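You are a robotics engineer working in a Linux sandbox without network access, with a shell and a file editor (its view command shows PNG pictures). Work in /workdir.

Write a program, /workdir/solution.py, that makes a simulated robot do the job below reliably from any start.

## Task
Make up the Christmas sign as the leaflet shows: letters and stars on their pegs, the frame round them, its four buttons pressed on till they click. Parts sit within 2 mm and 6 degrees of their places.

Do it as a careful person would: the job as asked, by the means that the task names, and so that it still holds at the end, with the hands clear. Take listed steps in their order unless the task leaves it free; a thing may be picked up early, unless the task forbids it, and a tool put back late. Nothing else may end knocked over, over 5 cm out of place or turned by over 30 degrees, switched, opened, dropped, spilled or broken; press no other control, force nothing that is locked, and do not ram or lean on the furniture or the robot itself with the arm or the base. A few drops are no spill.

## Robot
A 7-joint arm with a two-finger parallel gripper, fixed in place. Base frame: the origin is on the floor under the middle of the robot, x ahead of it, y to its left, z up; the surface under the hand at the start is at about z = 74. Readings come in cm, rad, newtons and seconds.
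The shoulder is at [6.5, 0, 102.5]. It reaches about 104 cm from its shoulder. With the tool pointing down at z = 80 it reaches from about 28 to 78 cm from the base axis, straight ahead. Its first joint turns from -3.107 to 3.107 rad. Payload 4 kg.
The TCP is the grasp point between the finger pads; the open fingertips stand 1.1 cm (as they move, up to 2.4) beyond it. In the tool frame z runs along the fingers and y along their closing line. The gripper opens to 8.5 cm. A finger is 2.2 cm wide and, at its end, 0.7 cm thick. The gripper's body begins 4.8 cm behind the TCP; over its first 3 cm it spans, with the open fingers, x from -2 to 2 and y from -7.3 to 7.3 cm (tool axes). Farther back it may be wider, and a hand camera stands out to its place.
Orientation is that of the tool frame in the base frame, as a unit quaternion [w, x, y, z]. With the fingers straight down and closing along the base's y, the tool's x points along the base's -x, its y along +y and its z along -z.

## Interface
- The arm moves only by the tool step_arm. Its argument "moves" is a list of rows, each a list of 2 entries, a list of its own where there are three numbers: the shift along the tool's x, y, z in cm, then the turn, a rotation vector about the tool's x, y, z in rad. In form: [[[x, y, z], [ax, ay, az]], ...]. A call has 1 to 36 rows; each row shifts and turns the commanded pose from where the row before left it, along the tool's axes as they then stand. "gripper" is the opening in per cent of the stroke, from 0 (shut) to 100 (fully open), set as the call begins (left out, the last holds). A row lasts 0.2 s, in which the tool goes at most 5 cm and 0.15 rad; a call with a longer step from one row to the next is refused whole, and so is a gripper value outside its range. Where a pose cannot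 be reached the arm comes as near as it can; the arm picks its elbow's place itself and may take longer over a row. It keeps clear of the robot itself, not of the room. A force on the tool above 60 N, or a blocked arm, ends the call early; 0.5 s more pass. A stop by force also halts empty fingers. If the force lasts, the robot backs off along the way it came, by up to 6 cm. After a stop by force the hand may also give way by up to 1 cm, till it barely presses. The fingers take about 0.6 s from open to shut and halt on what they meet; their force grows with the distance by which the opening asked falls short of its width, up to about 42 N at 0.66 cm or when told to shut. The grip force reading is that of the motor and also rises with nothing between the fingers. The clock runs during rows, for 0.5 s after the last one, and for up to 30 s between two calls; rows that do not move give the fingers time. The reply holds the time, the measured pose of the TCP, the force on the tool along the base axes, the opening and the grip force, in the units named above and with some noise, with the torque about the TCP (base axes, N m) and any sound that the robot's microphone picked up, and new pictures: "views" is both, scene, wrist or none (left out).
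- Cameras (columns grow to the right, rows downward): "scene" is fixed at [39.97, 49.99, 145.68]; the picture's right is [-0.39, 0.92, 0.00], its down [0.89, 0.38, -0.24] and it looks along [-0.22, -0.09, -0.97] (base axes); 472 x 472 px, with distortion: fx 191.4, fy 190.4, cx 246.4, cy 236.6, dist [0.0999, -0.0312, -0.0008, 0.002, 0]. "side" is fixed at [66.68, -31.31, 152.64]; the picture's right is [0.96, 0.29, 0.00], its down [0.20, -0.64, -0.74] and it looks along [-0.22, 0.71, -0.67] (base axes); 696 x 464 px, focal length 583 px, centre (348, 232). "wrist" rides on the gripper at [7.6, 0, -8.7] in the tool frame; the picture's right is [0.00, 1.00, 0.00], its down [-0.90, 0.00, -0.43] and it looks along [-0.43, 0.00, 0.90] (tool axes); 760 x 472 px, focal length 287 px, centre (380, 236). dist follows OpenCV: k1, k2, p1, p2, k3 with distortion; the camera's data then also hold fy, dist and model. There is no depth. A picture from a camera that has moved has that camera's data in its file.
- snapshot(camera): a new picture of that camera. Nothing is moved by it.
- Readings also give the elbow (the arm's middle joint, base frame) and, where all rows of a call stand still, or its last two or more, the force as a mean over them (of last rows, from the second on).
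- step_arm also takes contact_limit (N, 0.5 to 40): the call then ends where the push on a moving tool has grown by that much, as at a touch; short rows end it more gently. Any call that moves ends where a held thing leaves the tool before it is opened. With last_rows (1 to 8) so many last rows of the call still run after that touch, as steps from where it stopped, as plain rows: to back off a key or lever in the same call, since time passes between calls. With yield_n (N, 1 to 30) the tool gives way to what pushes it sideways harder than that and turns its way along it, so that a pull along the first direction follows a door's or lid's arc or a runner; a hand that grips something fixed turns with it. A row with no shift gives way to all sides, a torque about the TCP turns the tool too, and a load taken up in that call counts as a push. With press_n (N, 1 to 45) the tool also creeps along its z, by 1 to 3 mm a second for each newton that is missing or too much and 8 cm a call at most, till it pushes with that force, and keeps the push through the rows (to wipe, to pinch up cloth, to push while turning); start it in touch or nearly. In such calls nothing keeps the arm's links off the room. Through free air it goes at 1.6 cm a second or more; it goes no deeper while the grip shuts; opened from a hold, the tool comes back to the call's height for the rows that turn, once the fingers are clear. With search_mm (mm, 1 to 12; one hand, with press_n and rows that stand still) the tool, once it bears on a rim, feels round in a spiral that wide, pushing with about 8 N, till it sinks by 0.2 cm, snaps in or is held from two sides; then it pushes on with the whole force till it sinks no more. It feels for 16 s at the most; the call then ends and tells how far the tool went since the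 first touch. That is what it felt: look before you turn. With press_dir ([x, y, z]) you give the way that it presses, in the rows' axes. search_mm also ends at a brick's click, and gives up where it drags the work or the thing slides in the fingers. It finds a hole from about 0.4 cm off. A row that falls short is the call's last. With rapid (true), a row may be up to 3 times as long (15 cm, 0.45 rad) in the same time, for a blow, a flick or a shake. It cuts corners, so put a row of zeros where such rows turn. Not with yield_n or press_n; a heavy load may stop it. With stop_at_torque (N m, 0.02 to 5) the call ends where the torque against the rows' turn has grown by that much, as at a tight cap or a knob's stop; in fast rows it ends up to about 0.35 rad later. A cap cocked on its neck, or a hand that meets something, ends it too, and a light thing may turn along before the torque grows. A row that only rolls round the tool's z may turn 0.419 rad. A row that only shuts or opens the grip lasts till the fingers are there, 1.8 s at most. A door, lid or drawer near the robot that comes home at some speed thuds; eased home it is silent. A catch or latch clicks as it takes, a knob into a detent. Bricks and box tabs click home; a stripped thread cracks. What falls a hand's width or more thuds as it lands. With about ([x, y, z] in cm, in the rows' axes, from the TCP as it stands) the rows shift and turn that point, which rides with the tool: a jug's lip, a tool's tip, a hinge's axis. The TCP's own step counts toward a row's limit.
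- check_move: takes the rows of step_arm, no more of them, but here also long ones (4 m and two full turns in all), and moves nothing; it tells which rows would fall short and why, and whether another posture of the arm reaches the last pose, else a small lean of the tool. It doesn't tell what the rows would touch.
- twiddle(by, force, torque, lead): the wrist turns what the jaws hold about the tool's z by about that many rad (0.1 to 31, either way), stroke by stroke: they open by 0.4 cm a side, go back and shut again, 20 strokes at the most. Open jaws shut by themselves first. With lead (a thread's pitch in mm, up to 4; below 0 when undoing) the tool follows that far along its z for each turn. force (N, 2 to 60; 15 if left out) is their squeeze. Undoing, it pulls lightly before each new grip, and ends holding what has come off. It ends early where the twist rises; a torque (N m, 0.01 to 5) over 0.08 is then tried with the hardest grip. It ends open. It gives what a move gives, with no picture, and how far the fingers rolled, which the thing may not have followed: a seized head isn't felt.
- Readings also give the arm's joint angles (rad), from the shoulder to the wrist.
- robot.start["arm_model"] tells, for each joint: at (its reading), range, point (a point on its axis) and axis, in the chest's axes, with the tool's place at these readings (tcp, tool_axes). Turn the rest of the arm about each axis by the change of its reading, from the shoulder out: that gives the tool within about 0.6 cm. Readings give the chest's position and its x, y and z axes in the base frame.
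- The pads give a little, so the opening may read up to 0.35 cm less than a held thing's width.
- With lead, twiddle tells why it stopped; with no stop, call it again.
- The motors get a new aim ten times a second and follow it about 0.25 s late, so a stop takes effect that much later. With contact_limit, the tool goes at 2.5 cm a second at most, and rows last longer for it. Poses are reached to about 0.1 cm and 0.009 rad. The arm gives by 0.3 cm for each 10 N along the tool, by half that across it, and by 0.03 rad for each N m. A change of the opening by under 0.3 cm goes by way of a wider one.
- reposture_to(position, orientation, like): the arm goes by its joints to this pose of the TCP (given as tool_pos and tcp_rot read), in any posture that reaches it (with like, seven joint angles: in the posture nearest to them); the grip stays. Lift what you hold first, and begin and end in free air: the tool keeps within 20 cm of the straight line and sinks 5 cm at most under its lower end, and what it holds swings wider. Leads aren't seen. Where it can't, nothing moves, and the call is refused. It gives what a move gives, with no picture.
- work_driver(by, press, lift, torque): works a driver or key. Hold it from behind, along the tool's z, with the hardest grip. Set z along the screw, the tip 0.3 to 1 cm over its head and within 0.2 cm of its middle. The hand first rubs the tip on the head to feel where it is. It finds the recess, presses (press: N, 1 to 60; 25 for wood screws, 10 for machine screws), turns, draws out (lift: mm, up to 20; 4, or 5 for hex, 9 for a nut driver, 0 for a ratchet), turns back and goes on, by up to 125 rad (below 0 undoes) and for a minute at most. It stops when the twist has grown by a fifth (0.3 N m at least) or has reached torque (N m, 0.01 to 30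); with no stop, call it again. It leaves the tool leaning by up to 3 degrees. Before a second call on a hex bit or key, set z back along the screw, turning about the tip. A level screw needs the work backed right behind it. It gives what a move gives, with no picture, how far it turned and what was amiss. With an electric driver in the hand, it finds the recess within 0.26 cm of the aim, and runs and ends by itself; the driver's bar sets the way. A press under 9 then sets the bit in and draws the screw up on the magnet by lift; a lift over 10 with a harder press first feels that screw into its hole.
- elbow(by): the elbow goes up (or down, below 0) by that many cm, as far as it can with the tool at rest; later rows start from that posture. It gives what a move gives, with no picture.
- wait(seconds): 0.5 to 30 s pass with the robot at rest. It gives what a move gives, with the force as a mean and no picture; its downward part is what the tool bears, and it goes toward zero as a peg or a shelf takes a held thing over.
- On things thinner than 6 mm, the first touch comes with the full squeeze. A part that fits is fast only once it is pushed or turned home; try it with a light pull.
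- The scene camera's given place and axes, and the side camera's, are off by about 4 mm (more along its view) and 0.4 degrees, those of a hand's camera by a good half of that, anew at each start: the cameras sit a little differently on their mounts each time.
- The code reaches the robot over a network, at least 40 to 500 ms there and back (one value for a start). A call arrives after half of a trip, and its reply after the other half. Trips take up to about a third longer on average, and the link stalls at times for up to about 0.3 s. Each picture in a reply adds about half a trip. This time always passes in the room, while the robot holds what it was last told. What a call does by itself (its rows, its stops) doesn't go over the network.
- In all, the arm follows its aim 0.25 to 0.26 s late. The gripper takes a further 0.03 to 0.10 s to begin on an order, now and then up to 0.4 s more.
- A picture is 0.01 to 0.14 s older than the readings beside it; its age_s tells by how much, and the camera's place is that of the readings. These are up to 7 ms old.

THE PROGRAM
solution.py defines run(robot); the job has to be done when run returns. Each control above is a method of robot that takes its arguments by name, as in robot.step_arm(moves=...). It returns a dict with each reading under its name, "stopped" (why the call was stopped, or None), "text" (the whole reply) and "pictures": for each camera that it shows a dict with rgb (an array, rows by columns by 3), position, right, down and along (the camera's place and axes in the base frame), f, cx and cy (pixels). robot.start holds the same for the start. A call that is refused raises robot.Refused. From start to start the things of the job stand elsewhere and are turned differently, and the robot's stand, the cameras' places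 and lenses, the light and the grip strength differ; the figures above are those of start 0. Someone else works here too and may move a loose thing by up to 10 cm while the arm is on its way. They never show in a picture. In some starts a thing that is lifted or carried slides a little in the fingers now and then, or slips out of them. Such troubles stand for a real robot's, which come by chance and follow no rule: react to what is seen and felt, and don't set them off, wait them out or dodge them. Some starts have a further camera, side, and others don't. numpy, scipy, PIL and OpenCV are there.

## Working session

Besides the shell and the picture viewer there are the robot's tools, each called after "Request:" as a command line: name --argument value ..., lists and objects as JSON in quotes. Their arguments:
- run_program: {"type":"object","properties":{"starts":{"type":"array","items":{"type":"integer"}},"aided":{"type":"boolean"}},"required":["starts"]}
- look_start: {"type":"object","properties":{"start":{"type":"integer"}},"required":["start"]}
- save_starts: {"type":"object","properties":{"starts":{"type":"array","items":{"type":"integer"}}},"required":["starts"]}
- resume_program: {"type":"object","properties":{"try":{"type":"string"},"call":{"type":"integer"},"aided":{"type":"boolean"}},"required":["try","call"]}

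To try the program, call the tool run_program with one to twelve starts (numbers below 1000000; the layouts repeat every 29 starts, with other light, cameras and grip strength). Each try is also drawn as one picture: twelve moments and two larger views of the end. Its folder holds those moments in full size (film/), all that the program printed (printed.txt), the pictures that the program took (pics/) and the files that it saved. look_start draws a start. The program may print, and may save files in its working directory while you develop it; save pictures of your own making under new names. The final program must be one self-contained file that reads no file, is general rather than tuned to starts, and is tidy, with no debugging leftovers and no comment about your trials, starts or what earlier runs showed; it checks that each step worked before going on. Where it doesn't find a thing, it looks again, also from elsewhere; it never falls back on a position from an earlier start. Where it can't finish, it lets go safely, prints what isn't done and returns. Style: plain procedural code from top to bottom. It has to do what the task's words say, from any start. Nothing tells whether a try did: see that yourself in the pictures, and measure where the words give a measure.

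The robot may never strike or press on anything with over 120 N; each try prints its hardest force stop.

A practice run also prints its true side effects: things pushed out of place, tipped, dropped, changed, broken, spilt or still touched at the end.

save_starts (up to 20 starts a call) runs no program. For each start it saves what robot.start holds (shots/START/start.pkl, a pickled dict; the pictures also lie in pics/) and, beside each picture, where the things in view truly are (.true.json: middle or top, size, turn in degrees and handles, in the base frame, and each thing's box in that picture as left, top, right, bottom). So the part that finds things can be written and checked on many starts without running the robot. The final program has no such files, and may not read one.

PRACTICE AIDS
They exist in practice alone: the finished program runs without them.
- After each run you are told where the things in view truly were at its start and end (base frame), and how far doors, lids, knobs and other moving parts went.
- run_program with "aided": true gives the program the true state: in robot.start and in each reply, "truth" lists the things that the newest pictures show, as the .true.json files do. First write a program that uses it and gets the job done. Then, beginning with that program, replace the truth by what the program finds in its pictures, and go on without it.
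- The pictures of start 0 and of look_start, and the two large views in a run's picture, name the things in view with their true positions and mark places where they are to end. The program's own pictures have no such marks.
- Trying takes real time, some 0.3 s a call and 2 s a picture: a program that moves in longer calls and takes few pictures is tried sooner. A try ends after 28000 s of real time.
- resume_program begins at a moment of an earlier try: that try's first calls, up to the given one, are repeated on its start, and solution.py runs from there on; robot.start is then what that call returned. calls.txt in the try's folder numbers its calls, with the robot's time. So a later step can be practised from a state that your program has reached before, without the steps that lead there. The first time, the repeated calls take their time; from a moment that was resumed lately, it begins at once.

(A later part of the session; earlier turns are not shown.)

```bash
cd /workdir; cat src/30_see.py src/40_find.py
```

```text
# ---------------------------------------------------------------- measuring in a picture

def ramp(values, low, high):
    return np.clip((values - low) / (high - low), 0, 1).astype(np.float32)


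def colour_maps(rgb):
    """For each colour of the kit, a picture that is about 1 on it and 0 elsewhere.

    White is brightness. Yellow leaves out the stars' dark sides, whose foot is lost in shadow.
    """
    r, g, b = cv2.split(cv2.GaussianBlur(rgb, (0, 0), 0.5))
    value = (r + g + b) / 3
    redness, yellowness, warmth = (r - g) / (r + g + 20), (g - b) / (g + b + 20), (r - b) / (r + b + 20)
    yellow = ramp(yellowness, 0.12, 0.22) * ramp(redness, -0.03, 0.02)
    return {
        "red": ramp(redness, 0.16, 0.36),
        "green": ramp((g - np.maximum(r, b)) / (2 * g + 20), 0.01, 0.10) * ramp(-redness, 0.03, 0.10),
        "yellow": yellow * ramp(g / (cv2.dilate(g * (yellow > 0.8), np.ones((9, 9))) + 1), 0.62, 0.88),
        "brown": (ramp(warmth, 0.04, 0.17) * ramp(-redness, -0.32, -0.22) * ramp(-yellowness, -0.26, -0.19)
                  * ramp(-value / np.percentile(value, 85), -0.9, -0.7)),
        "white": np.log(value + 10) / 0.2,
        "warmth": warmth,
        "plain": ramp(-np.abs(warmth) - np.abs(redness), -0.28, -0.2),
    }


def make_view(picture, tool, mount, opening):
    rgb = picture["rgb"].astype(np.float32)
    view = SimpleNamespace(rgb=rgb, maps=colour_maps(rgb), tool=tool, camera=tool @ mount, focal=picture["f"],
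                           centre=np.array([picture["cx"], picture["cy"]]) - 0.5)
    view.in_picture = np.zeros(rgb.shape[:2], np.uint8)
    view.in_picture[3:-3, 3:-3] = 1
    cover(view, view.in_picture, carry(tool, list(product((-3.0, 2.8), (-3.2, 3.2), (-5.8, -8.0)))))
    view.clear = view.in_picture.copy()
    gap, tip = opening / 2, finger_tip(opening)
    pad = [(x, gap + y, tip - back) for x in (-1.13, 1.13) for y, back in ((0, 0.05), (0.8, 0.05), (0, 4), (1.3, 4))]
    links = [(x, y, z) for x in (-1.5, 1.6) for y, z in
             ((gap, tip - 3.8), (gap + 2.9, tip - 5.2), (gap / 4 + 0.3, -7.0), (min(7.3, gap + 4.6), -8.0))]
    for piece, side in product((pad, links), (1, -1)):
        cover(view, view.clear, carry(tool, np.array(piece) * (1, side, 1)))
    return view


def masked(view, mask):
    """The same view with only what the mask leaves of it."""
    return SimpleNamespace(**{**vars(view), "clear": mask})


def project(view, points):
    local = (np.asarray(points) - view.camera[:3, 3]) @ view.camera[:3, :3]
    return view.centre + view.focal * local[..., :2] / np.maximum(local[..., 2:], 0.5)


def pick(image, pixels):
    """The picture's values at these pixels; zero beyond its border."""
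    flat = pixels.reshape(-1, 2).astype(np.float32)
    rows = np.concatenate([flat, np.zeros((1024 - len(flat) % 1024, 2), np.float32)]).reshape(-1, 1024, 2)
    values = cv2.remap(image, rows, None, cv2.INTER_LINEAR)
    return values.reshape(-1, *image.shape[2:])[:len(flat)].reshape(pixels.shape[:-1] + image.shape[2:])


def cover(view, mask, points):
    """Strikes out of the mask what a convex body with these points hides."""
    hull = cv2.convexHull(np.clip(project(view, points), -5000, 5000).round().astype(np.int32))
    cv2.fillConvexPoly(mask, hull, 0)
    cv2.polylines(mask, [hull], True, 0, 5)


def seen_edges(shape, colour, eye):
    """The edges by which a part shows from a point of its frame: points, tangents, normals, hole rims."""
    if shape.profile is not None:
        rays = shape.profile - eye
        sight = unit(rays.mean(axis=0))
        across = unit(np.cross(sight, (0.3, 0.7, 0.1)))
        flat = rays @ np.array([across, np.cross(sight, across)]).T / (rays @ sight)[:, None]
        corners = shape.profile[cv2.convexHull(flat.astype(np.float32), returnPoints=False)[:, 0]]
        closed = np.r_[corners, corners[:1]]
        way = np.r_[0, np.cumsum(np.linalg.norm(np.cross(np.diff(closed, axis=0), sight), axis=1))]
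        points = np.array([np.interp(np.linspace(0, way[-1], 40, endpoint=False), way, c) for c in closed.T]).T
        tangents = unit(np.roll(points, -1, axis=0) - np.roll(points, 1, axis=0))
        normals = unit(np.cross(tangents, sight))
        normals *= np.sign((normals * (points - points.mean(axis=0))).sum(axis=1))[:, None]
        return points, tangents, normals, np.zeros(len(points), bool)
    low, high = faces_at(shape, shape.edge[:, 0])
    side_shows = ((eye[:2] - shape.edge) * shape.normal[:, :2]).sum(axis=1) > 0
    by_top = shape.rim | (colour in ("white", "yellow"))
    points = np.c_[shape.edge, np.where(side_shows & ~by_top, low, high)]
    beside = points + 0.15 * shape.normal
    levels = np.linspace(0.05, shape.height - 0.05, 5)[:, None, None]
    rays = eye + (beside - eye) * (levels - eye[2]) / (beside[:, 2:] - eye[2])
    slant = np.linalg.norm(eye[:2] - shape.edge, axis=1) / abs(eye[2])
    keep = np.where(shape.rim, slant * (high - low) > 0.3, by_top | (solid_distance(shape, rays).min(axis=0) > 0))
    return points[keep], np.cross(UP, shape.normal[keep]), shape.normal[keep], shape.rim[keep]


def find_edges(view, pose, edges, colour, reach):
    """Looks across each model edge for the real one: where the colour ends, within reach pixels."""
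    points, tangents, normals = edges[:3]
    rims = edges[3] if len(edges) > 3 else np.zeros(len(points), bool)
    pixels = project(view, carry(pose, points))
    along = unit(project(view, carry(pose, points + 0.01 * tangents)) - pixels)
    across = along[:, ::-1] * (1, -1)
    outward = project(view, carry(pose, points + 0.01 * normals)) - pixels
    across *= np.where((across * outward).sum(axis=1) < 0, -1, 1)[:, None]
    offsets = np.arange(-reach - 2.5, reach + 2.6, 0.5)
    lines = pixels[:, None] + across[:, None] * offsets[:, None]
    lines = lines + along[:, None] * np.array([-0.8, 0.0, 0.8])[:, None, None, None]
    level = np.where(rims[:, None], pick(view.maps["white"], lines).mean(axis=0) / 2,
                     pick(view.maps[colour], lines).mean(axis=0))
    fall = -gaussian_filter1d(level, 2.0, axis=1, order=1) * 5
    sharp = np.linalg.norm(gaussian_filter1d(pick(view.rgb, lines).mean(axis=0), 1.3, axis=1, order=1), axis=2)
    rating = np.minimum(fall, 0.6) * (1 + 0.15 * np.minimum(fall, 2)) * (1 - 0.25 * (offsets / reach) ** 2)
    best = np.where(np.abs(offsets) <= reach, rating, -np.inf).argmax(axis=1)
    peak = np.where(np.abs(offsets - offsets[best, None]) <= 1.0, sharp, 0).argmax(axis=1)
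    index = np.arange(len(points))
    before, middle, after = (sharp[index, peak + k] for k in (-1, 0, 1))
    curvature = np.minimum(before - 2 * middle + after, -1e-6)
    offset = offsets[peak] + 0.5 * np.clip((before - after) / (2 * curvature), -1, 1)
    visible = pick(view.clear, pixels) > 0
    found = visible & (fall[index, best] > 0.12)
    return SimpleNamespace(points=points, normals=normals, pixels=pixels + across * offset[:, None], across=across,
                           visible=visible, found=found, good=found & (np.abs(offset) < 1.0))


def edge_gaps(view, pose, edges):
    """How many pixels the model's edges lie outside those that were found."""
    gaps = project(view, carry(pose, edges.points[edges.found])) - edges.pixels[edges.found]
    return (gaps * edges.across[edges.found]).sum(axis=1)


def tamed(gaps, scale):
    return np.sign(gaps) * np.sqrt(np.log1p((gaps / scale) ** 2))


def fit_edges(views, pose, edges_from, colour, freedom, reaches, pivot=None):
    """Moves a model onto its edges in the pictures. freedom is how far it may shift along and turn about
    the axes of pivot (or its own). Gives the pose and the edges that were found in each picture."""
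    pivot = pose if pivot is None else pivot
    start, guess = inverse(pivot) @ pose, np.zeros(7)

    def moved(x):
        return pivot @ pose_of(x[:3] * freedom[:3], x[3:6] * freedom[3:]) @ start

    def misfit(x, sightings, reach):
        gaps = np.concatenate([edge_gaps(view, moved(x), edges) for view, edges in zip(views, sightings)])
        return np.r_[tamed(gaps - 0.03 * x[6], reach / 3), x]

    for reach in (*reaches, None):
        pose = moved(guess)
        sightings = [find_edges(view, pose, edges_from(carry(inverse(pose), view.camera[:3, 3])), colour, reach or 2)
                     for view in views]
        if reach is None or sum(edges.found.sum() for edges in sightings) < 8:
            return pose, sightings
        guess = least_squares(misfit, guess, args=(sightings, reach), method="lm", xtol=1e-4, ftol=1e-4, max_nfev=120).x


def fit_part(views, part, pose, freedom, reaches=(5, 3, 2), pivot=None):
    """The part's pose near a first guess, how well it matches there (0 to 1) and the share of it in sight."""
    pose, sightings = fit_edges(views, pose, lambda eye: seen_edges(part.shape, part.colour, eye), part.colour,
                                freedom, reaches, pivot)
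    matches = [match_in(view, part, pose, edges) for view, edges in zip(views, sightings) if edges.visible.sum() >= 12]
    if not matches:
        return pose, 0.0, 0.0
    return pose, np.mean(matches), np.concatenate([edges.visible for edges in sightings]).mean()


def match_in(view, part, pose, edges):
    """The share of the part's edges that a picture bears out; a side that is missing or a wrong colour spoil it."""
    sides = np.round(np.arctan2(edges.normals[:, 1], edges.normals[:, 0]) / (np.pi / 2)).astype(int) % 4
    worst = min((edges.good[edges.visible & (sides == k)].mean() for k in range(4)
                 if (edges.visible & (sides == k)).sum() > 4), default=0.0)
    return min(edges.good[edges.visible].mean(), worst + 0.35, face_colour(view, part, pose) + 0.2)


def face_colour(view, part, pose):
    """The share of the part's upper face that has its colour in the picture."""
    pixels = project(view, carry(pose, part.shape.face))
    pixels = pixels[pick(view.clear, pixels) > 0]
    if len(pixels) < 3:
        return 0.0
    level = pick(view.maps[part.colour], pixels)
    if part.colour != "white":
        return (level > 0.35).mean()
    plane = np.c_[pixels, np.ones(len(pixels))]
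    unshaded = level - plane @ np.linalg.lstsq(plane, level, rcond=None)[0]
    even = max((np.abs(rest - np.median(rest)) < 0.5 for rest in (level, unshaded)), key=np.sum)
    bright = level > np.percentile(view.maps["white"][::8, ::8], 70) - 2.0
    return (even & bright & (pick(view.maps["plain"], pixels) > 0.5)).mean()


def best_guesses(view, edges, colour, poses, width, count):
    """Of many poses, those at which the colour changes most across the model's edges."""
    points, normals = edges[0], edges[2]
    keep = np.linspace(0, len(points) - 1, min(len(points), 70)).astype(int)
    pair = np.stack([points[keep] - width * normals[keep], points[keep] + width * normals[keep]])
    ratings = []
    for batch in np.array_split(poses, len(poses) // 3000 + 1):
        pixels = project(view, np.einsum("hij,spj->shpi", batch[:, :3, :3], pair) + batch[None, :, None, :3, 3])
        inner, outer = pick(view.maps[colour], pixels)
        ratings.append((np.clip(inner - outer, -1, 1) * pick(view.clear, pixels).min(axis=0)).mean(axis=1))
    return poses[np.argsort(-np.concatenate(ratings))[:count]]


def from_above(view, image, centre, half, level, cell):
    """The picture laid flat on a level plane round a centre, where it's clear of the hand, and the cells' places."""
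    steps = np.arange(-half, half, cell)
    places = np.stack([*np.meshgrid(centre[0] + steps, centre[1] + steps), np.full((len(steps),) * 2, level)], axis=-1)
    pixels = project(view, places)
    return pick(image, pixels), pick(view.clear, pixels).astype(np.float32), places


def local_contrast(level, clear, width):
    mean = cv2.GaussianBlur(level * clear, (0, 0), width) / (cv2.GaussianBlur(clear, (0, 0), width) + 1e-3)
    return np.tanh(2 * (level - mean))


def match_turned(image, places, cell, pattern, radius, yaws, least, count):
    """Slides a pattern over the flat picture at each yaw; gives the best peaks as poses."""
    steps = cell * np.arange(-int(radius / cell), int(radius / cell) + 1)
    grid = np.stack([*np.meshgrid(steps, steps), np.zeros((len(steps),) * 2)], axis=-1)
    best, best_yaw = np.full(image.shape, -1.0), np.zeros(image.shape)
    for yaw in yaws:
        weights = pattern(carry(flat_pose(0, 0, 0, -yaw), grid))
        weights = np.where(weights > 0, weights / weights[weights > 0].sum(), -weights / weights[weights < 0].sum())
        rating = cv2.filter2D(image, -1, weights.astype(np.float32), borderType=cv2.BORDER_CONSTANT)
        best_yaw[rating > best] = yaw
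        best = np.maximum(best, rating)
    peaks = np.argwhere((best == maximum_filter(best, int(2.0 / cell))) & (best > least))
    peaks = sorted(map(tuple, peaks), key=lambda peak: -best[peak])[:count]
    return [flat_pose(*places[peak], best_yaw[peak]) for peak in peaks]


# ---------------------------------------------------------------- finding things in a picture

# How far a fit may shift a part along its x, y, z and turn it about them.
LYING = np.array([1.0, 1.0, 0.0, 0.0, 0.0, 0.3])
FALLEN = np.array([1.0, 1.0, 0.7, 0.2, 0.2, 0.3])
SEATED = np.array([0.05, 0.05, 0.5, 0.03, 0.03, 0.03])
GRIPPED = np.array([0.1, 0.1, 0.02, 0.004, 0.004, 0.05])
SLID = np.array([0.5, 0.1, 0.5, 0.02, 0.2, 0.1])


def part_guesses(view, part, centre, half, floor, count):
    """Where such a part may lie flat at this height, by its colour and outline."""
    shape, white = part.shape, part.colour == "white"
    cell = 0.25 if shape.radius > 5 else 0.16
    level = floor + (shape.height if white else shape.height / 2)
    image, clear, places = from_above(view, view.maps[part.colour], centre, half + shape.radius, level, cell)
    if white:
        plain = from_above(view, view.maps["plain"], centre, half + shape.radius, level, cell)[0]
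        image = np.minimum(local_contrast(image, clear, 1.2 / cell), 2 * plain - 1) / 1.5

    def pattern(points):
        distance = outline_distance(shape, points)
        ends = 1 + 4.0 * (shape.radius > 5) * (np.abs(points[..., 0]) > shape.radius - 1.0)
        return ends * (1.0 * (distance < -0.1) - ((distance > 0.15) & (distance < (0.6 if white else 1.0))))

    period = 2 * np.pi / shape.turns if shape.turns else 0.01
    yaws = np.arange(0, period, 0.45 / shape.radius)
    guesses = match_turned(image * clear, places, cell, pattern, shape.radius + 1.2, yaws, 0.3, count)
    return [shifted(guess, (floor - level) * UP) for guess in guesses]


def over_board(job, pose):
    return outline_distance(SHAPES["board"], carry(inverse(job.board), pose[:3, 3])) < 0.0


def find_parts(job, view, part):
    """Parts of this kind that lie flat on the table, each with its match."""
    found = []
    for guess in part_guesses(view, part, view.camera[:3, 3], 36, job.table, 6):
        if leaflet_hides(job, view, guess[:3, 3]) or over_board(job, guess):
            continue
        pose, match, in_sight = fit_part([view], part, guess, LYING)
        ends = project(view, carry(pose, part.shape.hull[np.abs(part.shape.hull[:, 0]) > part.shape.radius - 0.3]))
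        if match > 0.7 and in_sight > 0.7 and (part.shape.radius < 5 or pick(view.clear, ends).mean() > 0.9):
            found.append((match, pose))
    return found


def overlap(shape, pose, other_shape, other_pose):
    """Whether two sightings claim the same spot."""
    return min(outline_distance(shape, carry(inverse(pose), other_pose[:3, 3])),
               outline_distance(other_shape, carry(inverse(other_pose), pose[:3, 3])),
               np.linalg.norm((pose - other_pose)[:2, 3]) - 1.2) < 0.2


def known_parts(job, colour):
    """The shape and pose of each part of this colour that is known already."""
    known = [(part, part.pose) for part in job.loose] + [(p, job.board @ p.pose) for p in job.places if p.filled]
    return [(part.shape, pose) for part, pose in known if part.colour == colour]


def accounted_for(job, part, pose):
    """Whether a sighting is only one of the known parts."""
    face = carry(pose, part.shape.face)
    return any((outline_distance(shape, carry(inverse(at), face)) < 0.35).mean() > 0.6
               for shape, at in known_parts(job, part.colour))


def where_edges_show(job, view, colour):
    """The view without the insides of the known parts of a colour, against which a like part has no edges."""
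    elsewhere = np.ones_like(view.clear)
    for shape, pose in known_parts(job, colour) if colour != "white" else ():
        cover(view, elsewhere, carry(pose, shape.hull[::3]))
    inside = cv2.erode(view.maps[colour], np.ones((5, 5))) > 0.5
    return masked(view, view.clear * np.maximum(elsewhere, ~inside))


def ways_to_lie(job, eye, kind, guess):
    """The shapes, poses and freedoms with which a part seen at a guess may lie, on the table or on other things."""
    sight = (eye - guess[:3, 3]) / (eye[2] - guess[2, 3])
    for floor, freedom in ((0.0, LYING), (0.8, FALLEN), (1.8, LYING), (2.6, FALLEN), (3.0, LYING)):
        pose = shifted(guess, sight * (job.table + floor - guess[2, 3]))
        below = carry(pose, SHAPES[kind].edge @ np.eye(2, 3)) - (floor - 0.5) * UP
        if clearance(job, below) < 0.8 if floor else not over_board(job, pose):
            yield SHAPES[kind], pose, freedom
            turns = 2 if SHAPES[kind].turns else 8
            for shape, turn in product(TIPPED[kind], np.arange(turns) * 2 * np.pi / turns):
                yield shape, pose @ flat_pose(0, 0, 0, turn), freedom


def sighting(place, shape, pose):
    return SimpleNamespace(kind=place.kind, colour=place.colour, shape=shape, pose=pose, rating=0.7, fresh=True)


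def find_stray(job, views, place, centre, half):
    """The best sighting round a centre of a further part for this place, however it lies, or None."""
    best, guesses = None, []
    telling = [where_edges_show(job, view, place.colour) for view in views]
    for view in views:
        for guess in part_guesses(view, place, centre, half, job.table + 1.0, 6):
            if (leaflet_hides(job, view, guess[:3, 3]) or accounted_for(job, place, guess)
                    or any(np.linalg.norm((guess - other)[:3, 3]) < 0.7 for other in guesses)):
                continue
            guesses.append(guess)
            for shape, start, freedom in ways_to_lie(job, view.camera[:3, 3], place.kind, guess):
                part = sighting(place, shape, start)
                part.pose, match, in_sight = fit_part(telling, part, start, freedom, (7, 4, 2))
                part.rating = match - 0.06 * (freedom is FALLEN) - 0.02 * (shape.righting is not None)
                if DEV.get('verbose'): print('      ', ([SHAPES[place.kind]] + TIPPED[place.kind]).index(shape) if 0 else shape.height, start[:3, 3].round(1), part.pose[:3, 3].round(1), round(yaw_of(part.pose), 2), round(slope_of(part.pose), 2), round(part.rating, 2), round(in_sight, 2))  #DBG
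                if (in_sight > 0.6 and part.rating > (0.5 if best is None else best.rating)
                        and carry(part.pose, shape.hull)[:, 2].min() > job.table - 0.4
                        and not accounted_for(job, part, part.pose)):
                    best = part
    return best


def unexplained(job, view, colour):
    """A picture that is 1 where something of this colour lies beside or on the known parts, 0 where it may, else -1."""
    rows, columns = np.nonzero(view.maps[colour] > 0.5)
    rays = np.c_[(np.c_[columns, rows] - view.centre) / view.focal, np.ones(len(rows))] @ view.camera[:3, :3].T
    shading = np.hypot(*np.gradient(cv2.GaussianBlur(view.maps["white"], (0, 0), 1.0)))[rows, columns]
    values, image = np.ones(len(rows)), np.full(view.clear.shape, -1.0, np.float32)
    for shape, pose in known_parts(job, colour):
        eye, ways = carry(inverse(pose), view.camera[:3, 3]), rays @ pose[:3, :3]
        gaps = [outline_distance(shape, eye + ways * (z - eye[2]) / ways[:, 2:])
                for z in np.linspace(shape.height, 0, 7)]
        values[np.min(gaps, axis=0) < 0.12] = 0
        if shape.radius > 2:
            values[gaps[0] < -0.2] = 1.5 * ramp(shading[gaps[0] < -0.2], 0.02, 0.08) - 1
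    image[rows, columns] = values
    return image


def find_lump(job, views, place):
    """A button-sized patch of colour on the board that no known part explains, or None."""
    images, cell, peaks = [unexplained(job, view, place.colour) for view in views], 0.12, []
    disc = cv2.getStructuringElement(cv2.MORPH_ELLIPSE, (15, 15)).astype(np.float32)
    for floor in (1.8, 2.4, 3.0):
        flats, clear, places = zip(*(from_above(view, image, job.board[:3, 3], 17, job.table + floor + 0.8, cell)
                                     for view, image in zip(views, images)))
        share = cv2.filter2D(np.mean(np.multiply(flats, clear), axis=0), -1, disc / disc.sum())
        share *= outline_distance(SHAPES["board"], carry(inverse(job.board), places[0])) < 0
        peaks.append((share.max(), floor, places[0].reshape(-1, 3)[share.argmax()]))
    if DEV.get('verbose'): print('      lump', [(round(float(a), 2), c.round(2)) for a, b, c in peaks])  #DBG
    share, _, middle = max(peaks)
    return sighting(place, LUMP, pose_of(middle - 0.8 * UP)) if share > 0.1 else None


def leaflet_hides(job, view, point):
    if job.leaflet is None:
        return False
    sight = np.linspace(point, view.camera[:3, 3], 60)
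    return leaflet_distance(job, sight).min() < 0.0


def leaflet_distance(job, points):
    """How far points are from the leaflet with its stand."""
    x, y, z = np.moveaxis(carry(inverse(job.leaflet), points), -1, 0)
    before = z * np.sin(LEAFLET_LEAN) - y * np.cos(LEAFLET_LEAN)
    above = z - LEAFLET_SIZE[1] * np.cos(LEAFLET_LEAN)
    return np.maximum.reduce([before, above, np.abs(x) - LEAFLET_SIZE[0] / 2, y - 20.0])


def find_leaflet(job, view):
    """The pose of the middle of the leaflet's lower edge, with y away from its reader, or None."""
    azimuth = azimuth_of(job.board[:3, 3])
    centre = job.board[:3, 3] * (1, 1, 0) + 18 * heading(azimuth) + job.table * UP
    steps = np.arange(-26.0, 26.1, 1.3)
    shifts = np.array([pose_of(centre + (x, y, 0)) for x, y in product(steps, steps)])
    turns = np.array([flat_pose(0, 0, 0, azimuth - np.pi / 2 + turn) for turn in np.arange(-1.1, 1.11, 0.08)])
    poses = (shifts[:, None] @ turns[None]).reshape(-1, 4, 4)
    soft = SimpleNamespace(**{**vars(view), "maps": {"white": cv2.GaussianBlur(view.maps["white"], (0, 0), 3) / 4}})
    for guess in best_guesses(soft, LEAFLET, "white", poses, 1.1, 5):
        pose, (edges,) = fit_edges([view], guess, lambda eye: LEAFLET, "white", LYING, (9, 6, 4, 2))
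        if (np.abs(edge_gaps(view, pose, edges)) < 1.6).sum() > 0.7 * len(edges.points):
            return pose
    return None


def past_hand(job, view):
    """Where the picture shows neither the hand nor the part in it."""
    mask = view.clear.copy()
    if job.held is not None:
        cover(view, mask, carry(view.tool @ job.held.in_hand, job.held.shape.hull[::3]))
    return mask


def bare_board(job, view, board):
    """Where the picture shows the gingham: not behind the hand or the parts on the board."""
    mask = past_hand(job, view)
    for place in job.places:
        if place.filled:
            cover(view, mask, carry(board @ place.pose, place.shape.hull[::3]))
    return mask


def board_marks(job, view, board):
    """How many of the pegs and parts on the board are in sight, and how many of them show where they should."""
    mask, bare, results = past_hand(job, view), bare_board(job, view, board), []
    cloth = project(view, carry(board, GINGHAM[0][::5]))
    cloth = pick(view.maps["warmth"], cloth[pick(bare, cloth) > 0])
    for place in job.places:
        if place.filled and place.shape.radius < 5:
            if pick(mask, project(view, carry(board @ place.pose, place.shape.face))).mean() > 0.6:
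                results.append(face_colour(masked(view, mask), place, board @ place.pose) > 0.75)
        elif not place.filled and place.shape.radius < 5 and len(cloth):
            feet, height = pegs_of(place)
            pixels = project(view, carry(board, feet + (height - 0.3) * UP))
            shown = pick(mask if place.kind == "button" else bare, pixels) > 0
            results += list(pick(view.maps["warmth"], pixels[shown]) > np.median(cloth) + 0.07)
    return len(results), sum(results)


def fit_board(job, view, guess, reaches=(6, 3, 2), loose=1.0):
    """The board's pose near a first guess as this picture has it, with its edges; None if it isn't there."""
    freedom = np.array([1.0, 1.0, 0.03 * loose, 0.001 * loose, 0.001 * loose, 0.1])
    bare = masked(view, bare_board(job, view, guess))
    board, (edges,) = fit_edges([bare], guess, lambda eye: GINGHAM, "white", freedom, reaches)
    in_sight, shown = board_marks(job, view, board)
    print('   board fit', edges.good.sum(), edges.visible.sum(), 'marks', shown, in_sight)  #DBG
    needed = 0.4 * (in_sight - 1) if apart(guess, board)[0] < 0.3 else max(0.7 * in_sight, 2)
    if edges.good.sum() < max(25, 0.6 * edges.visible.sum()) or shown < needed:
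        return None
    return SimpleNamespace(pose=board, edges=edges, marks=shown, in_sight=in_sight)


def find_gingham(job, view, centre, half):
    """Searches the picture round a centre for the gingham. The pose may be off by some squares or a half turn."""
    cell, level, mask = 0.25, job.table + BOARD_SIZE[2], past_hand(job, view)
    image, _, places = from_above(view, view.maps["white"], centre, half + 15, level, cell)
    plain = from_above(view, view.maps["plain"] * mask, centre, half + 15, level, cell)[0]

    def pattern(points):
        x, y = points[..., 0] + BOARD_SIZE[0] / 2, BOARD_SIZE[1] / 2 - points[..., 1]
        inside = (x > 0) & (x < BOARD_SIZE[0]) & (y > 0) & (y < BOARD_SIZE[1])
        return inside * (np.sin(np.pi * x / CHECK) + np.sin(np.pi * y / CHECK))

    image = local_contrast(image, plain, 1.5 / cell) * plain
    for guess in match_turned(image, places, cell, pattern, 17.0, np.arange(0, np.pi, 0.045), 0.12, 1):
        pose, (edges,) = fit_edges([masked(view, mask)], shifted(guess, -BOARD_SIZE[2] * UP), lambda eye: GINGHAM,
                                   "white", np.array([1.0, 1.0, 0.3, 0.01, 0.01, 0.1]), (4, 2))
        if edges.good.sum() > 80:
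            return pose
    return None


def find_board(job, view, centre, half):
    """Finds the gingham, and tells by the pegs and parts on it just where and which way round the board lies."""
    guess = find_gingham(job, view, centre, half)
    if guess is None:
        return None
    half_turn = flat_pose(23 * CHECK - BOARD_SIZE[0], BOARD_SIZE[1] - 15 * CHECK, 0, np.pi)
    poses = [way @ pose_of((2 * CHECK * i, 2 * CHECK * j, 0)) for way in (guess, guess @ half_turn)
             for i, j in product(range(-3, 4), range(-3, 4))]
    fitted = fit_board(job, view, max(poses, key=lambda pose: board_marks(job, view, pose)[1]), (3, 2), loose=10)
    return fitted if fitted is not None and fitted.marks >= max(5, 0.7 * fitted.in_sight) else None


def laid_flat(job, pose):
    return flat_pose(pose[0, 3], pose[1, 3], job.table, yaw_of(pose))


def note_clutter(job, view):
    """Strikes from the map of unknown things all cells where this picture shows bare table."""
    smooth = cv2.GaussianBlur(view.maps["white"], (0, 0), 1.2)
    busy = (np.hypot(*np.gradient(smooth)) > 0.15) | (view.maps["plain"] < 0.5)
    busy = cv2.morphologyEx(busy.astype(np.uint8), cv2.MORPH_CLOSE, np.ones((13, 13), np.uint8))
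    bare = cv2.dilate(1 - busy, np.ones((7, 7), np.uint8)) * view.clear
    job.clutter = job.clutter[pick(bare, project(view, job.clutter)) == 0]
```

```bash
cd /workdir; cat src/45_plan.py src/50_move.py
```

```text
# ---------------------------------------------------------------- choosing grips

TILTS = (0.0, 0.12, 0.24, -0.15, 0.36, -0.3, 0.48, 0.6, 0.7, 0.8, 0.9)
STEEP = 0.57                    # cosine of the most that the tool leans when it lays a part down
HOVER = 0.9                     # a part is measured this high over its pegs


def holds_of(part, tilt):
    """The ways to hold a part: the middle between the pads, the side of the camera, the width and a cost."""
    kind, quarter = part.kind, np.pi / 2
    if kind == "button":
        yaws = np.arange(0, 2 * np.pi, quarter if part.shape.turns else quarter / 4)
        return [(0.0, 0.0, yaw, 2.0 if part.shape is LUMP else 1.6, 0.0) for yaw in yaws]
    if part.shape.righting is not None:
        return [(x, 0.0, yaw, THICK, 0.1 * abs(x)) for x in (0.0, 2.5, -2.5, 5.0, -5.0) for yaw in (0.0, np.pi)]
    if kind == "H":
        return ([(0.0, y, yaw, 4.2, 0.15 * abs(y)) for y in (0.0, 1.4, -1.4) for yaw in (quarter, -quarter)]
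                + [(x, 0.0, yaw, 5.0, 0.25) for x in (1.45, -1.45) for yaw in (0.0, np.pi)])
    if kind == "O":
        return [(0.0, 0.0, k * quarter, 4.2 if k % 2 else 5.0, 0.0) for k in range(4)]
    if kind == "star":
        # An upright pad lies between two points; a tilted one would ride up on them, so it takes one point.
        offset, side, width = (0.31, quarter, 4.18) if abs(tilt) < 0.2 else (0.74, 0.0, 4.55)
        return [(*(offset * heading(point)[:2]), point + side + turn, width, 0.0)
                for point in quarter + np.arange(5) * 2 * np.pi / 5 for turn in (0.0, np.pi)]
    # A strip is held so that the camera has one of its holes in sight.
    offsets = (3.7, 4.4, 5.1, 5.8, 6.5, 8.0) if kind == "long strip" else (0.0, 0.8, 1.6, 2.8, 4.2)
    return [(x * np.cos(yaw), 0.0, yaw, 1.8, 0.05 * x) for x in offsets for yaw in (0.0, np.pi)]


def grip_pose(part, hold, tilt):
    """The tool in the part's frame, with what the pads touch centred on the hold."""
    x, y, yaw, width, _ = hold
    if part.shape.righting is None:
        tip_gap = 0.35 if part.kind == "button" else 0.25
    else:
        tip_gap = 0.25 if part.kind == "button" else 1.05
    pad = np.array(list(product(np.linspace(-1.1, 1.1, 23), [0.0], finger_tip(width) - np.linspace(0, 2, 21))))
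    pad = carry(tool_pose((0, 0, 0), 0.0, tilt), pad)
    height = tip_gap - pad[:, 2].min()
    touching = pad[pad[:, 2] + height < max(THICK - 0.1, tip_gap + 0.7), 0]
    return tool_pose((x, y, height) - (touching.min() + touching.max()) / 2 * heading(yaw), yaw, tilt)


def things_about(job, but=None):
    """The shape and pose of everything of the kit that lies about."""
    things = [(SHAPES["board"], job.board)] + [(p.shape, job.board @ p.pose) for p in job.places if p.filled]
    return things + [(part.shape, part.pose) for part in job.loose if part is not but]


def clearance(job, points, floor=0.0, but=None):
    """How far the points stay from the pegs and from the kit's things that stand above a floor."""
    least, middle = 9.0, points.mean(axis=0)
    spread = np.linalg.norm(points[:, :2] - middle[:2], axis=1).max() + 3.0
    for shape, pose in things_about(job, but):
        near = np.linalg.norm((pose[:3, 3] - middle)[:2]) < shape.radius + spread
        if near and pose[2, 3] + shape.height > floor + 0.1:
            least = min(least, solid_distance(shape, carry(inverse(pose), points)).min())
    offsets = carry(inverse(job.board), points)[:, None] - job.peg_tops
    return min(least, np.maximum(np.linalg.norm(offsets[..., :2], axis=2) - 0.27, offsets[..., 2]).min())


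def crowding(job, tool, opening, floor, but=None):
    """A cost for the nearness of the hand to other things: 0 with room to spare, over 3 where it would touch."""
    fingers, body = carry(tool, finger_points(opening)), carry(tool, body_points(opening))
    room = clearance(job, fingers, floor, but)
    cost = 12 * max(0.3 - min(room, fingers[:, 2].min() - job.table + 0.15), 0) + 0.8 * max(0.7 - room, 0)
    cost += 5 * max(1.0 - min(clearance(job, body), body[:, 2].min() - job.table), 0)
    if job.leaflet is not None:
        cost += 3 * max(2.0 - leaflet_distance(job, np.r_[fingers, body]).min(), 0)
    return cost + clutter_under(job, np.r_[fingers[::3], body[body[:, 2] < job.table + 4.5]])


def clutter_under(job, points):
    """A cost for the unknown things that stand under these points."""
    near = job.clutter[np.linalg.norm((job.clutter - points.mean(axis=0))[:, :2], axis=1) < 16]
    return min(0.3 * (np.linalg.norm(near[:, None, :2] - points[:, :2], axis=2) < 0.45).any(axis=1).sum(), 3.0)


def entry_height(place):
    """How far above its seat a part meets its pegs."""
    return BOARD_SIZE[2] + pegs_of(place)[1] - place.pose[2, 3] - faces_at(place.shape, np.array(99.0))[0]


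def within_reach(tool, rise):
    return reachable(tool) and reachable(shifted(tool, rise * UP))


def seated_tool(job, place, turn, in_hand):
    """The tool's pose that seats a part at its place, or None. A strip leans a little where it's too far else."""
    seat = job.board @ place.pose @ flat_pose(0, 0, 0, turn)
    for lean in (0.0, 0.03, -0.03, 0.06, -0.06, 0.09, -0.09, 0.12, -0.12) if place.shape.radius > 5 else (0.0,):
        middle = pose_of((0, 0, np.mean(place.shape.tab[1:])))
        tool = shifted(seat, 0.9 * abs(lean) * UP) @ middle @ pose_of(turn=(lean, 0, 0)) @ inverse(in_hand @ middle)
        if within_reach(tool, entry_height(place) + HOVER):
            return tool, abs(lean)
    return None, 0.0


def best_seating(job, place, in_hand, width):
    """The cost and the turn of the best way round to set a part on its place with this grip."""
    options = [(np.inf, 0.0)]
    turns = place.shape.turns or 16
    for turn in np.arange(turns) * 2 * np.pi / turns:
        tool, lean = seated_tool(job, place, turn, in_hand)
        if tool is not None:
            sight = outline_distance(SHAPES["board"], carry(inverse(job.board) @ tool, (5.0, 0.0, 0.0)))
            cost = 8 * lean + strain(tool) + 0.2 * max(sight + 2, 0)
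            if cost < min(options)[0]:
                options.append((cost + crowding(job, tool, width + 0.5, (job.board @ place.pose)[2, 3]), turn))
    return min(options)


def plan_grip(job, part, place):
    """The best grip that takes this part from where it lies to the place (or just up, with no place), or None."""
    best = None
    choices = [(hold, tilt) for tilt in TILTS for hold in holds_of(part, tilt)]
    for hold, tilt in sorted(choices, key=lambda choice: choice[0][4] + 2 * abs(choice[1])):
        cost = hold[4] + 2 * abs(tilt) + 10 * max(0.8 - part.rating, 0)
        if best is not None and cost > best.cost:
            break
        grip = grip_pose(part, hold, tilt)
        tool = part.pose @ grip
        if not within_reach(tool, 3.5):
            continue
        tightness, opening = min((extra + crowding(job, tool, hold[3] + play, 0.0, part), hold[3] + play)
                                 for play, extra in ((0.7, 0.0), (0.35, 0.7)))
        cost += strain(tool) + tightness
        cost += 2.5 * sum(abs(tool[:3, 1] @ failed[:3, 1]) > 0.95 and apart(tool, failed)[0] < 1.2
                          for failed in job.failed_grips)
        if part.shape.righting is not None:
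            set_up = part.shape.righting @ grip
            cost += 2 if set_up[2, 2] < -STEEP and tool_angles(set_up)[1] > -0.56 else 5
        elif place is not None and (best is None or cost < best.cost):
            cost += best_seating(job, place, inverse(grip), hold[3])[0]
        if cost < (np.inf if best is None else best.cost):
            best = SimpleNamespace(cost=cost, part=part, grip=grip, width=hold[3], opening=opening, tightness=tightness)
    return best


def plan_drag(job, part):
    """The shift that takes a hemmed-in part into the open, and the pose of the shut fingers on its top."""
    outline, floor = carry(part.pose, part.shape.hull[::2]), part.pose[2, 3]

    def hindrance(way):
        room = [min(clearance(job, outline + share * way, floor, part), 2.5) for share in (0.3, 0.6, 1.0)]
        return clutter_under(job, outline + way) - sum(room)

    way = min((3.0 * heading(angle) for angle in np.arange(16) * np.pi / 8), key=hindrance)
    spots = [(x, y, part.shape.height) for x, y in product((0.0, -1.4, 1.4), (0.0, -0.3, 0.3, -0.6, 0.6))
             if outline_distance(part.shape, np.array([x, y])) < 0.05]
    options = []
    for spot, yaw, tilt in product(spots, np.arange(4) * np.pi / 2, (0.0, 0.2, 0.4, 0.6)):
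        tool = tool_pose((0, 0, 0), yaw_of(part.pose) + yaw, tilt)
        tool = shifted(tool, carry(part.pose, spot) - carry(tool, (-1.1 * (tilt > 0), 0, finger_tip(0.0))))
        if within_reach(tool, 2.5) and reachable(shifted(tool, way)):
            cost = 0.5 * np.linalg.norm(spot[:2]) + 2 * tilt + strain(tool) + crowding(job, tool, 0.0, 0.0, part)
            options.append((cost, len(options), tool))
    return (way, min(options)[2]) if options else None


def parts_for(job, place):
    return [part for part in job.loose if (part.kind, part.colour) == (place.kind, place.colour)]


def plan_for(job, place, just_up=False):
    """The best grip on any part for this place, a near one by choice; one that lies on the board has to go first."""
    parts = [part for part in parts_for(job, place) if over_board(job, part.pose)] or parts_for(job, place)
    plans = [plan_grip(job, part, None if just_up else place) for part in parts]
    return min((plan for plan in plans if plan is not None), default=None,
               key=lambda plan: plan.cost + 0.04 * apart(plan.part.pose, job.board @ place.pose)[0])


def pair_cost(job, first, second):
    """What it costs to fill two places in this order; the first part is in the fingers' way for the second."""
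    plans = [plan_for(job, first)]
    first.filled = True
    plans.append(plan_for(job, second))
    first.filled = False
    return sum(30.0 if plan is None else plan.cost for plan in plans)


# ---------------------------------------------------------------- moving the arm

class Trouble(Exception):
    """A step didn't work out as planned."""


def note_reply(job, reply):
    w, x, y, z = reply["tcp_rot"]
    job.reply = reply
    job.tool = pose_of(reply["tool_pos"], Rotation.from_quat([x, y, z, w]).as_rotvec())
    job.opening = reply["opening"]
    job.force = np.array(reply.get("mean force", reply["contact_force"]))
    job.sounds += str(reply.get("heard") or "")
    if reply.get("heard"): print('   heard', DEV['n'], reply["heard"])  #DBG


def line_to(start, goal, step):
    """Evenly spaced poses on the straight way to the goal."""
    turn = turn_of(inverse(start) @ goal)
    shift = goal[:3, 3] - start[:3, 3]
    count = int(np.ceil(max(np.linalg.norm(shift) / step, np.linalg.norm(turn) / 0.13, 1e-6)))
    return [shifted(start @ pose_of(turn=turn * k / count), shift * k / count) for k in range(1, count + 1)]


def send(job, poses, rest=0, opening=None, picture=False, **options):
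    """Takes the tool through the poses and lets it rest for some rows. Tells whether it got there."""
    poses = list(poses)
    poses += [poses[-1] if poses else job.aim] * rest
    if opening is not None:
        options["gripper"] = float(np.clip(100 * opening / STROKE, 0, 100))
    while poses:
        batch, poses = poses[:36], poses[36:]
        steps = [inverse(a) @ b for a, b in zip([job.aim] + batch, batch)]
        rows = [[step[:3, 3].round(5).tolist(), turn_of(step).round(6).tolist()] for step in steps]
        views = "wrist" if picture and not poses else "none"
        note_reply(job, job.robot.step_arm(moves=rows, views=views, **options))
        options.pop("gripper", None)
        stopped = bool(job.reply["stopped"]) or "out of reach" in job.reply["text"]
        if stopped: print('   stop', DEV['n'], str(job.reply["stopped"])[:90], "out of reach" in job.reply["text"], np.round(job.reply["contact_force"], 1))  #DBG
        follow_aim(job, batch)
        if job.held is not None and job.opening < 0.4:
            job.lost_at, job.held = carry(job.tool, job.held.in_hand[:3, 3]), None
            raise Trouble("the part slipped out of the fingers")
        if stopped:
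            return False
    return True


def follow_aim(job, poses):
    """Keeps track of the commanded pose, which the rows start from and the readings don't tell."""
    stopped = job.reply["stopped"] or ""
    if "on the row's line" in stopped:
        way = [pose for a, b in zip([job.aim] + poses, poses) for pose in line_to(a, b, 0.03)]
        job.aim = min(way, key=lambda pose: np.linalg.norm((pose - job.tool)[:3, 3]))
    else:
        job.aim = job.tool.copy() if stopped else poses[-1]
    distance, angle = apart(job.aim, job.tool)
    if np.linalg.norm(job.force) < 2.5 and np.linalg.norm(job.reply["torque"]) < 0.15:
        if angle > 0.016 or distance > 0.5: print('   resync', DEV['n'], round(distance, 2), round(angle, 3))  #DBG
        if angle > 0.016:
            job.aim = job.tool.copy()
        elif distance > 0.25:
            job.aim = shifted(job.aim, (job.tool - job.aim)[:3, 3] * (1 - 0.25 / distance))


def take_view(job):
    """The newest hand camera picture with what is needed to measure in it."""
    if "wrist" not in job.reply.get("pictures", {}):
        note_reply(job, job.robot.snapshot(camera="wrist"))
    return make_view(job.reply["pictures"]["wrist"], job.tool, job.mount, job.opening)


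def polar_of(pose):
    radius = np.linalg.norm((pose[:3, 3] - SHOULDER)[:2])
    return np.array([azimuth_of(pose[:3, 3]), radius, pose[2, 3], spin_of(pose), *tool_angles(pose)[1:]])


def pose_from_polar(polar):
    """The pose for these polar figures, drawn in towards the robot where it would be out of reach."""
    azimuth, radius, height, spin, tilt, roll = polar
    position = SHOULDER * (1, 1, 0) + radius * heading(azimuth) + height * UP
    pose = tool_pose(position, azimuth + spin, tilt, roll)
    for _ in range(4):
        excess = np.linalg.norm(wrist_of(pose) - SHOULDER) - REACH
        pose = shifted(pose, -max(excess, 0) * heading(azimuth))
    return pose


def in_reach(pose):
    return pose_from_polar(polar_of(pose))


def polar_path(corners, step):
    """Poses along an arc round the robot from one set of polar figures to the next."""
    poses = []
    for a, b in zip(corners, corners[1:]):
        change = b - a
        length = np.linalg.norm([change[0] * max(a[1], b[1]), change[1], change[2]])
        turn = np.linalg.norm([change[0] + change[3], change[4], change[5]])
        count = int(np.ceil(max(length / step, turn / (0.03 * step), 1e-6)))
        poses += [pose_from_polar(a + change * k / count) for k in range(1, count + 1)]
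    return poses


def in_short_steps(start, poses):
    return [pose for a, b in zip([start] + poses, poses) for pose in line_to(a, b, 4.8)]


def look_pose(spot, height, spin=0.0, tilt=0.3):
    """The tool pose that puts the camera at this height straight over a spot of the table."""
    pose = tool_pose((0, 0, 0), azimuth_of(spot) + spin, tilt)
    polar = polar_of(shifted(pose, np.array([spot[0], spot[1], TABLE + height]) - carry(pose, CAMERA_PLACE)))
    polar[1] = max(polar[1], 28.0)
    return pose_from_polar(polar)


def take_posture(job, goal):
    """Brings the arm by its joints to these angles in short legs, leaving out any that the robot refuses."""
    now = np.array(job.reply["joint angles"])
    for joints in np.linspace(now, goal, int(np.abs(now - goal).max() / 0.8) + 2)[1:]:
        pose = tool_at(joints)
        x, y, z, w = Rotation.from_matrix(pose[:3, :3]).as_quat()
        with suppress(job.robot.Refused):
            note_reply(job, job.robot.reposture_to(position=pose[:3, 3].tolist(), orientation=[w, x, y, z],
                                                   like=joints.tolist()))
        print('   leg', DEV['n'], joints.round(2), np.abs(job.reply["joint angles"] - joints).max().round(1), job.tool[:3, 3].round(1))  #DBG
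    job.aim = job.tool.copy()


def unwind(job):
    """Lifts the hand over everything on the table and takes an easy posture there, by way of an upright upper arm."""
    rise(job, max(job.table + 34 - job.aim[2, 3], 0), step=4.0)
    azimuth, joints = np.clip(azimuth_of(job.tool[:3, 3]), *FREE_SECTOR), job.reply["joint angles"]
    take_posture(job, [min(joints[0], joints[2] + FREE_SECTOR[1]), 0.0, joints[2], 1.8, *joints[4:]])
    take_posture(job, [azimuth, 0.3, 0.0, 1.45, 0.0, 1.1, 0.0])


def has_flipped(job):
    joints = job.reply["joint angles"]
    return joints[5] < 0 or abs(joints[0] - posture_for(job.tool)[0]) > 1.4


def hand_points(job):
    """Points on the hand and on what it holds, in the tool's frame."""
    points = np.r_[finger_points(job.opening)[::3], body_points(job.opening)]
    return points if job.held is None else np.r_[points, carry(job.held.in_hand, job.held.shape.hull[::6])]


def room_on(job, path):
    """How far the hand stays from the leaflet and from the robot's column along a path."""
    points = np.concatenate([carry(pose, hand_points(job)) for pose in path])
    room = np.linalg.norm(points[points[:, 2] < 100, :2], axis=1).min(initial=99.0) - 12.0
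    return room if job.leaflet is None else min(room, leaflet_distance(job, points).min())


def droop_of(shape):
    """How far a part's end may sink when it swings in the fingers."""
    return 0.14 * shape.radius if shape.radius > 5 else 0.0


def way_round(job, start, end, detour, spun, most_tilt):
    """Up to a height that clears the table's things, round the robot, and down to the end.

    spun is how much of its spin the hand has made when it sets out and when it arrives.
    """
    corners = start + (end - start) * np.array([[0.0], [0.15], [0.85], [1.0]])
    corners[1:3, 3] = start[3] + (end[3] - start[3]) * np.array(spun)
    corners[1:3, 4] = np.minimum(corners[1:3, 4], most_tilt)
    lowest = min((hand_points(job) @ pose_from_polar(corner)[2, :3]).min() for corner in corners)
    height, step = (CLEAR_HEIGHT, 4.0) if job.held is None else (CLEAR_HEIGHT + droop_of(job.held.shape), 2.2)
    corners[:, 2] = np.maximum(corners[:, 2], job.table + height - lowest)
    corners[1:3, 1:3] += detour
    return polar_path([start, *corners, end], step)


def way_to(job, goal):
    """A way to the goal that leaves room round the hand and keeps the joints from flipping."""
    distance, angle = apart(job.aim, goal)
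    if distance < 4.0 and angle < 0.15 and np.linalg.norm((goal - job.aim)[:2, 3]) < 0.8:
        return line_to(job.aim, goal, 1.5)
    room = min(2.5, room_on(job, [job.aim, goal]) - 0.2)
    risk = max(flip_risk(job.aim), flip_risk(goal)) + 0.1
    swings = [((0.15, 0.85), 1.0), ((1.0, 1.0), 1.0), ((0.0, 0.0), 1.0), ((0.0, 1.0), 0.3), ((0.0, 1.0), 0.0)]
    options = []
    for detour, swing in product([(0, 0), (-6, 0), (6, 0), (-12, 4), (-12, 14)], swings):
        path = way_round(job, polar_of(job.aim), polar_of(goal), detour, *swing)
        cost = 5 * max(room - room_on(job, path), 0) + max(max(map(flip_risk, path)) - risk, 0)
        options.append((cost, len(options), path))
        if cost == 0:
            break
    if len(options) > 1: print('   way', DEV['n'], min(options)[1], round(min(options)[0], 2), round(options[0][0], 2))  #DBG
    return min(options)[2]


def raise_elbow(job):
    if abs(job.reply["joint angles"][2]) > 0.6:
        note_reply(job, job.robot.elbow(by=20))
        print('   elbow', job.reply["joint angles"], apart(job.aim, job.tool))  #DBG


def head_for(job, goal, opening):
    """Takes the tool through free air to the goal, unwinding the arm if need be. Tells whether it got there."""
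    for attempt in range(3):
        if attempt:
            print('   unwind', DEV['n'], arrived, job.reply["joint angles"], polar_of(job.tool).round(2))  #DBG
            unwind(job)
        raise_elbow(job)
        arrived = send(job, in_short_steps(job.aim, way_to(job, goal)), rest=3, opening=opening, picture=True)
        if arrived and (attempt or job.held is not None or not has_flipped(job)):
            return True
    return False


def look_from(job, pose):
    """A picture from this pose, or from as near to it as the arm gets."""
    head_for(job, pose, STROKE if job.held is None else None)
    return take_view(job)


def travel(job, goal, opening=None):
    if not head_for(job, goal, opening):
        raise Trouble("the arm can't get there")


def go_straight(job, goal, step, **options):
    return send(job, line_to(job.aim, goal, step), **options)


def rise(job, height, way=UP, step=1.0, **options):
    """Lifts the tool along a straight way, as far as it reaches."""
    return go_straight(job, in_reach(shifted(job.aim, height * way)), step, **options)


def lower(job, depth, step, limit):
    """Lowers the tool till it's that much deeper or pushes with the limit."""
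    return go_straight(job, shifted(job.aim, -depth * UP), step, rest=1, contact_limit=limit)


def step_to(job, goal, point, step=1.0, **options):
    """Turns the tool as the goal stands and puts a point of its frame where the goal has it, allowing for
    what the arm is off by now. Gives what the point is off by afterwards."""
    go_straight(job, shifted(goal, carry(job.aim, point) - carry(job.tool, point)), step, rest=2, **options)
    return carry(job.tool, point) - carry(goal, point)


def settle_at(job, goal, point, tolerance=0.07):
    """Steps to the goal through free air till the point is there."""
    for _ in range(4):
        gap = step_to(job, goal, point, contact_limit=8)
        print('   settle', np.abs(gap[:2]).max().round(3), gap[2].round(2))  #DBG
        if job.reply["stopped"]:
            raise Trouble("the hand met something")
        if np.linalg.norm(gap * (1, 1, 0.6)) < tolerance:
            return
```

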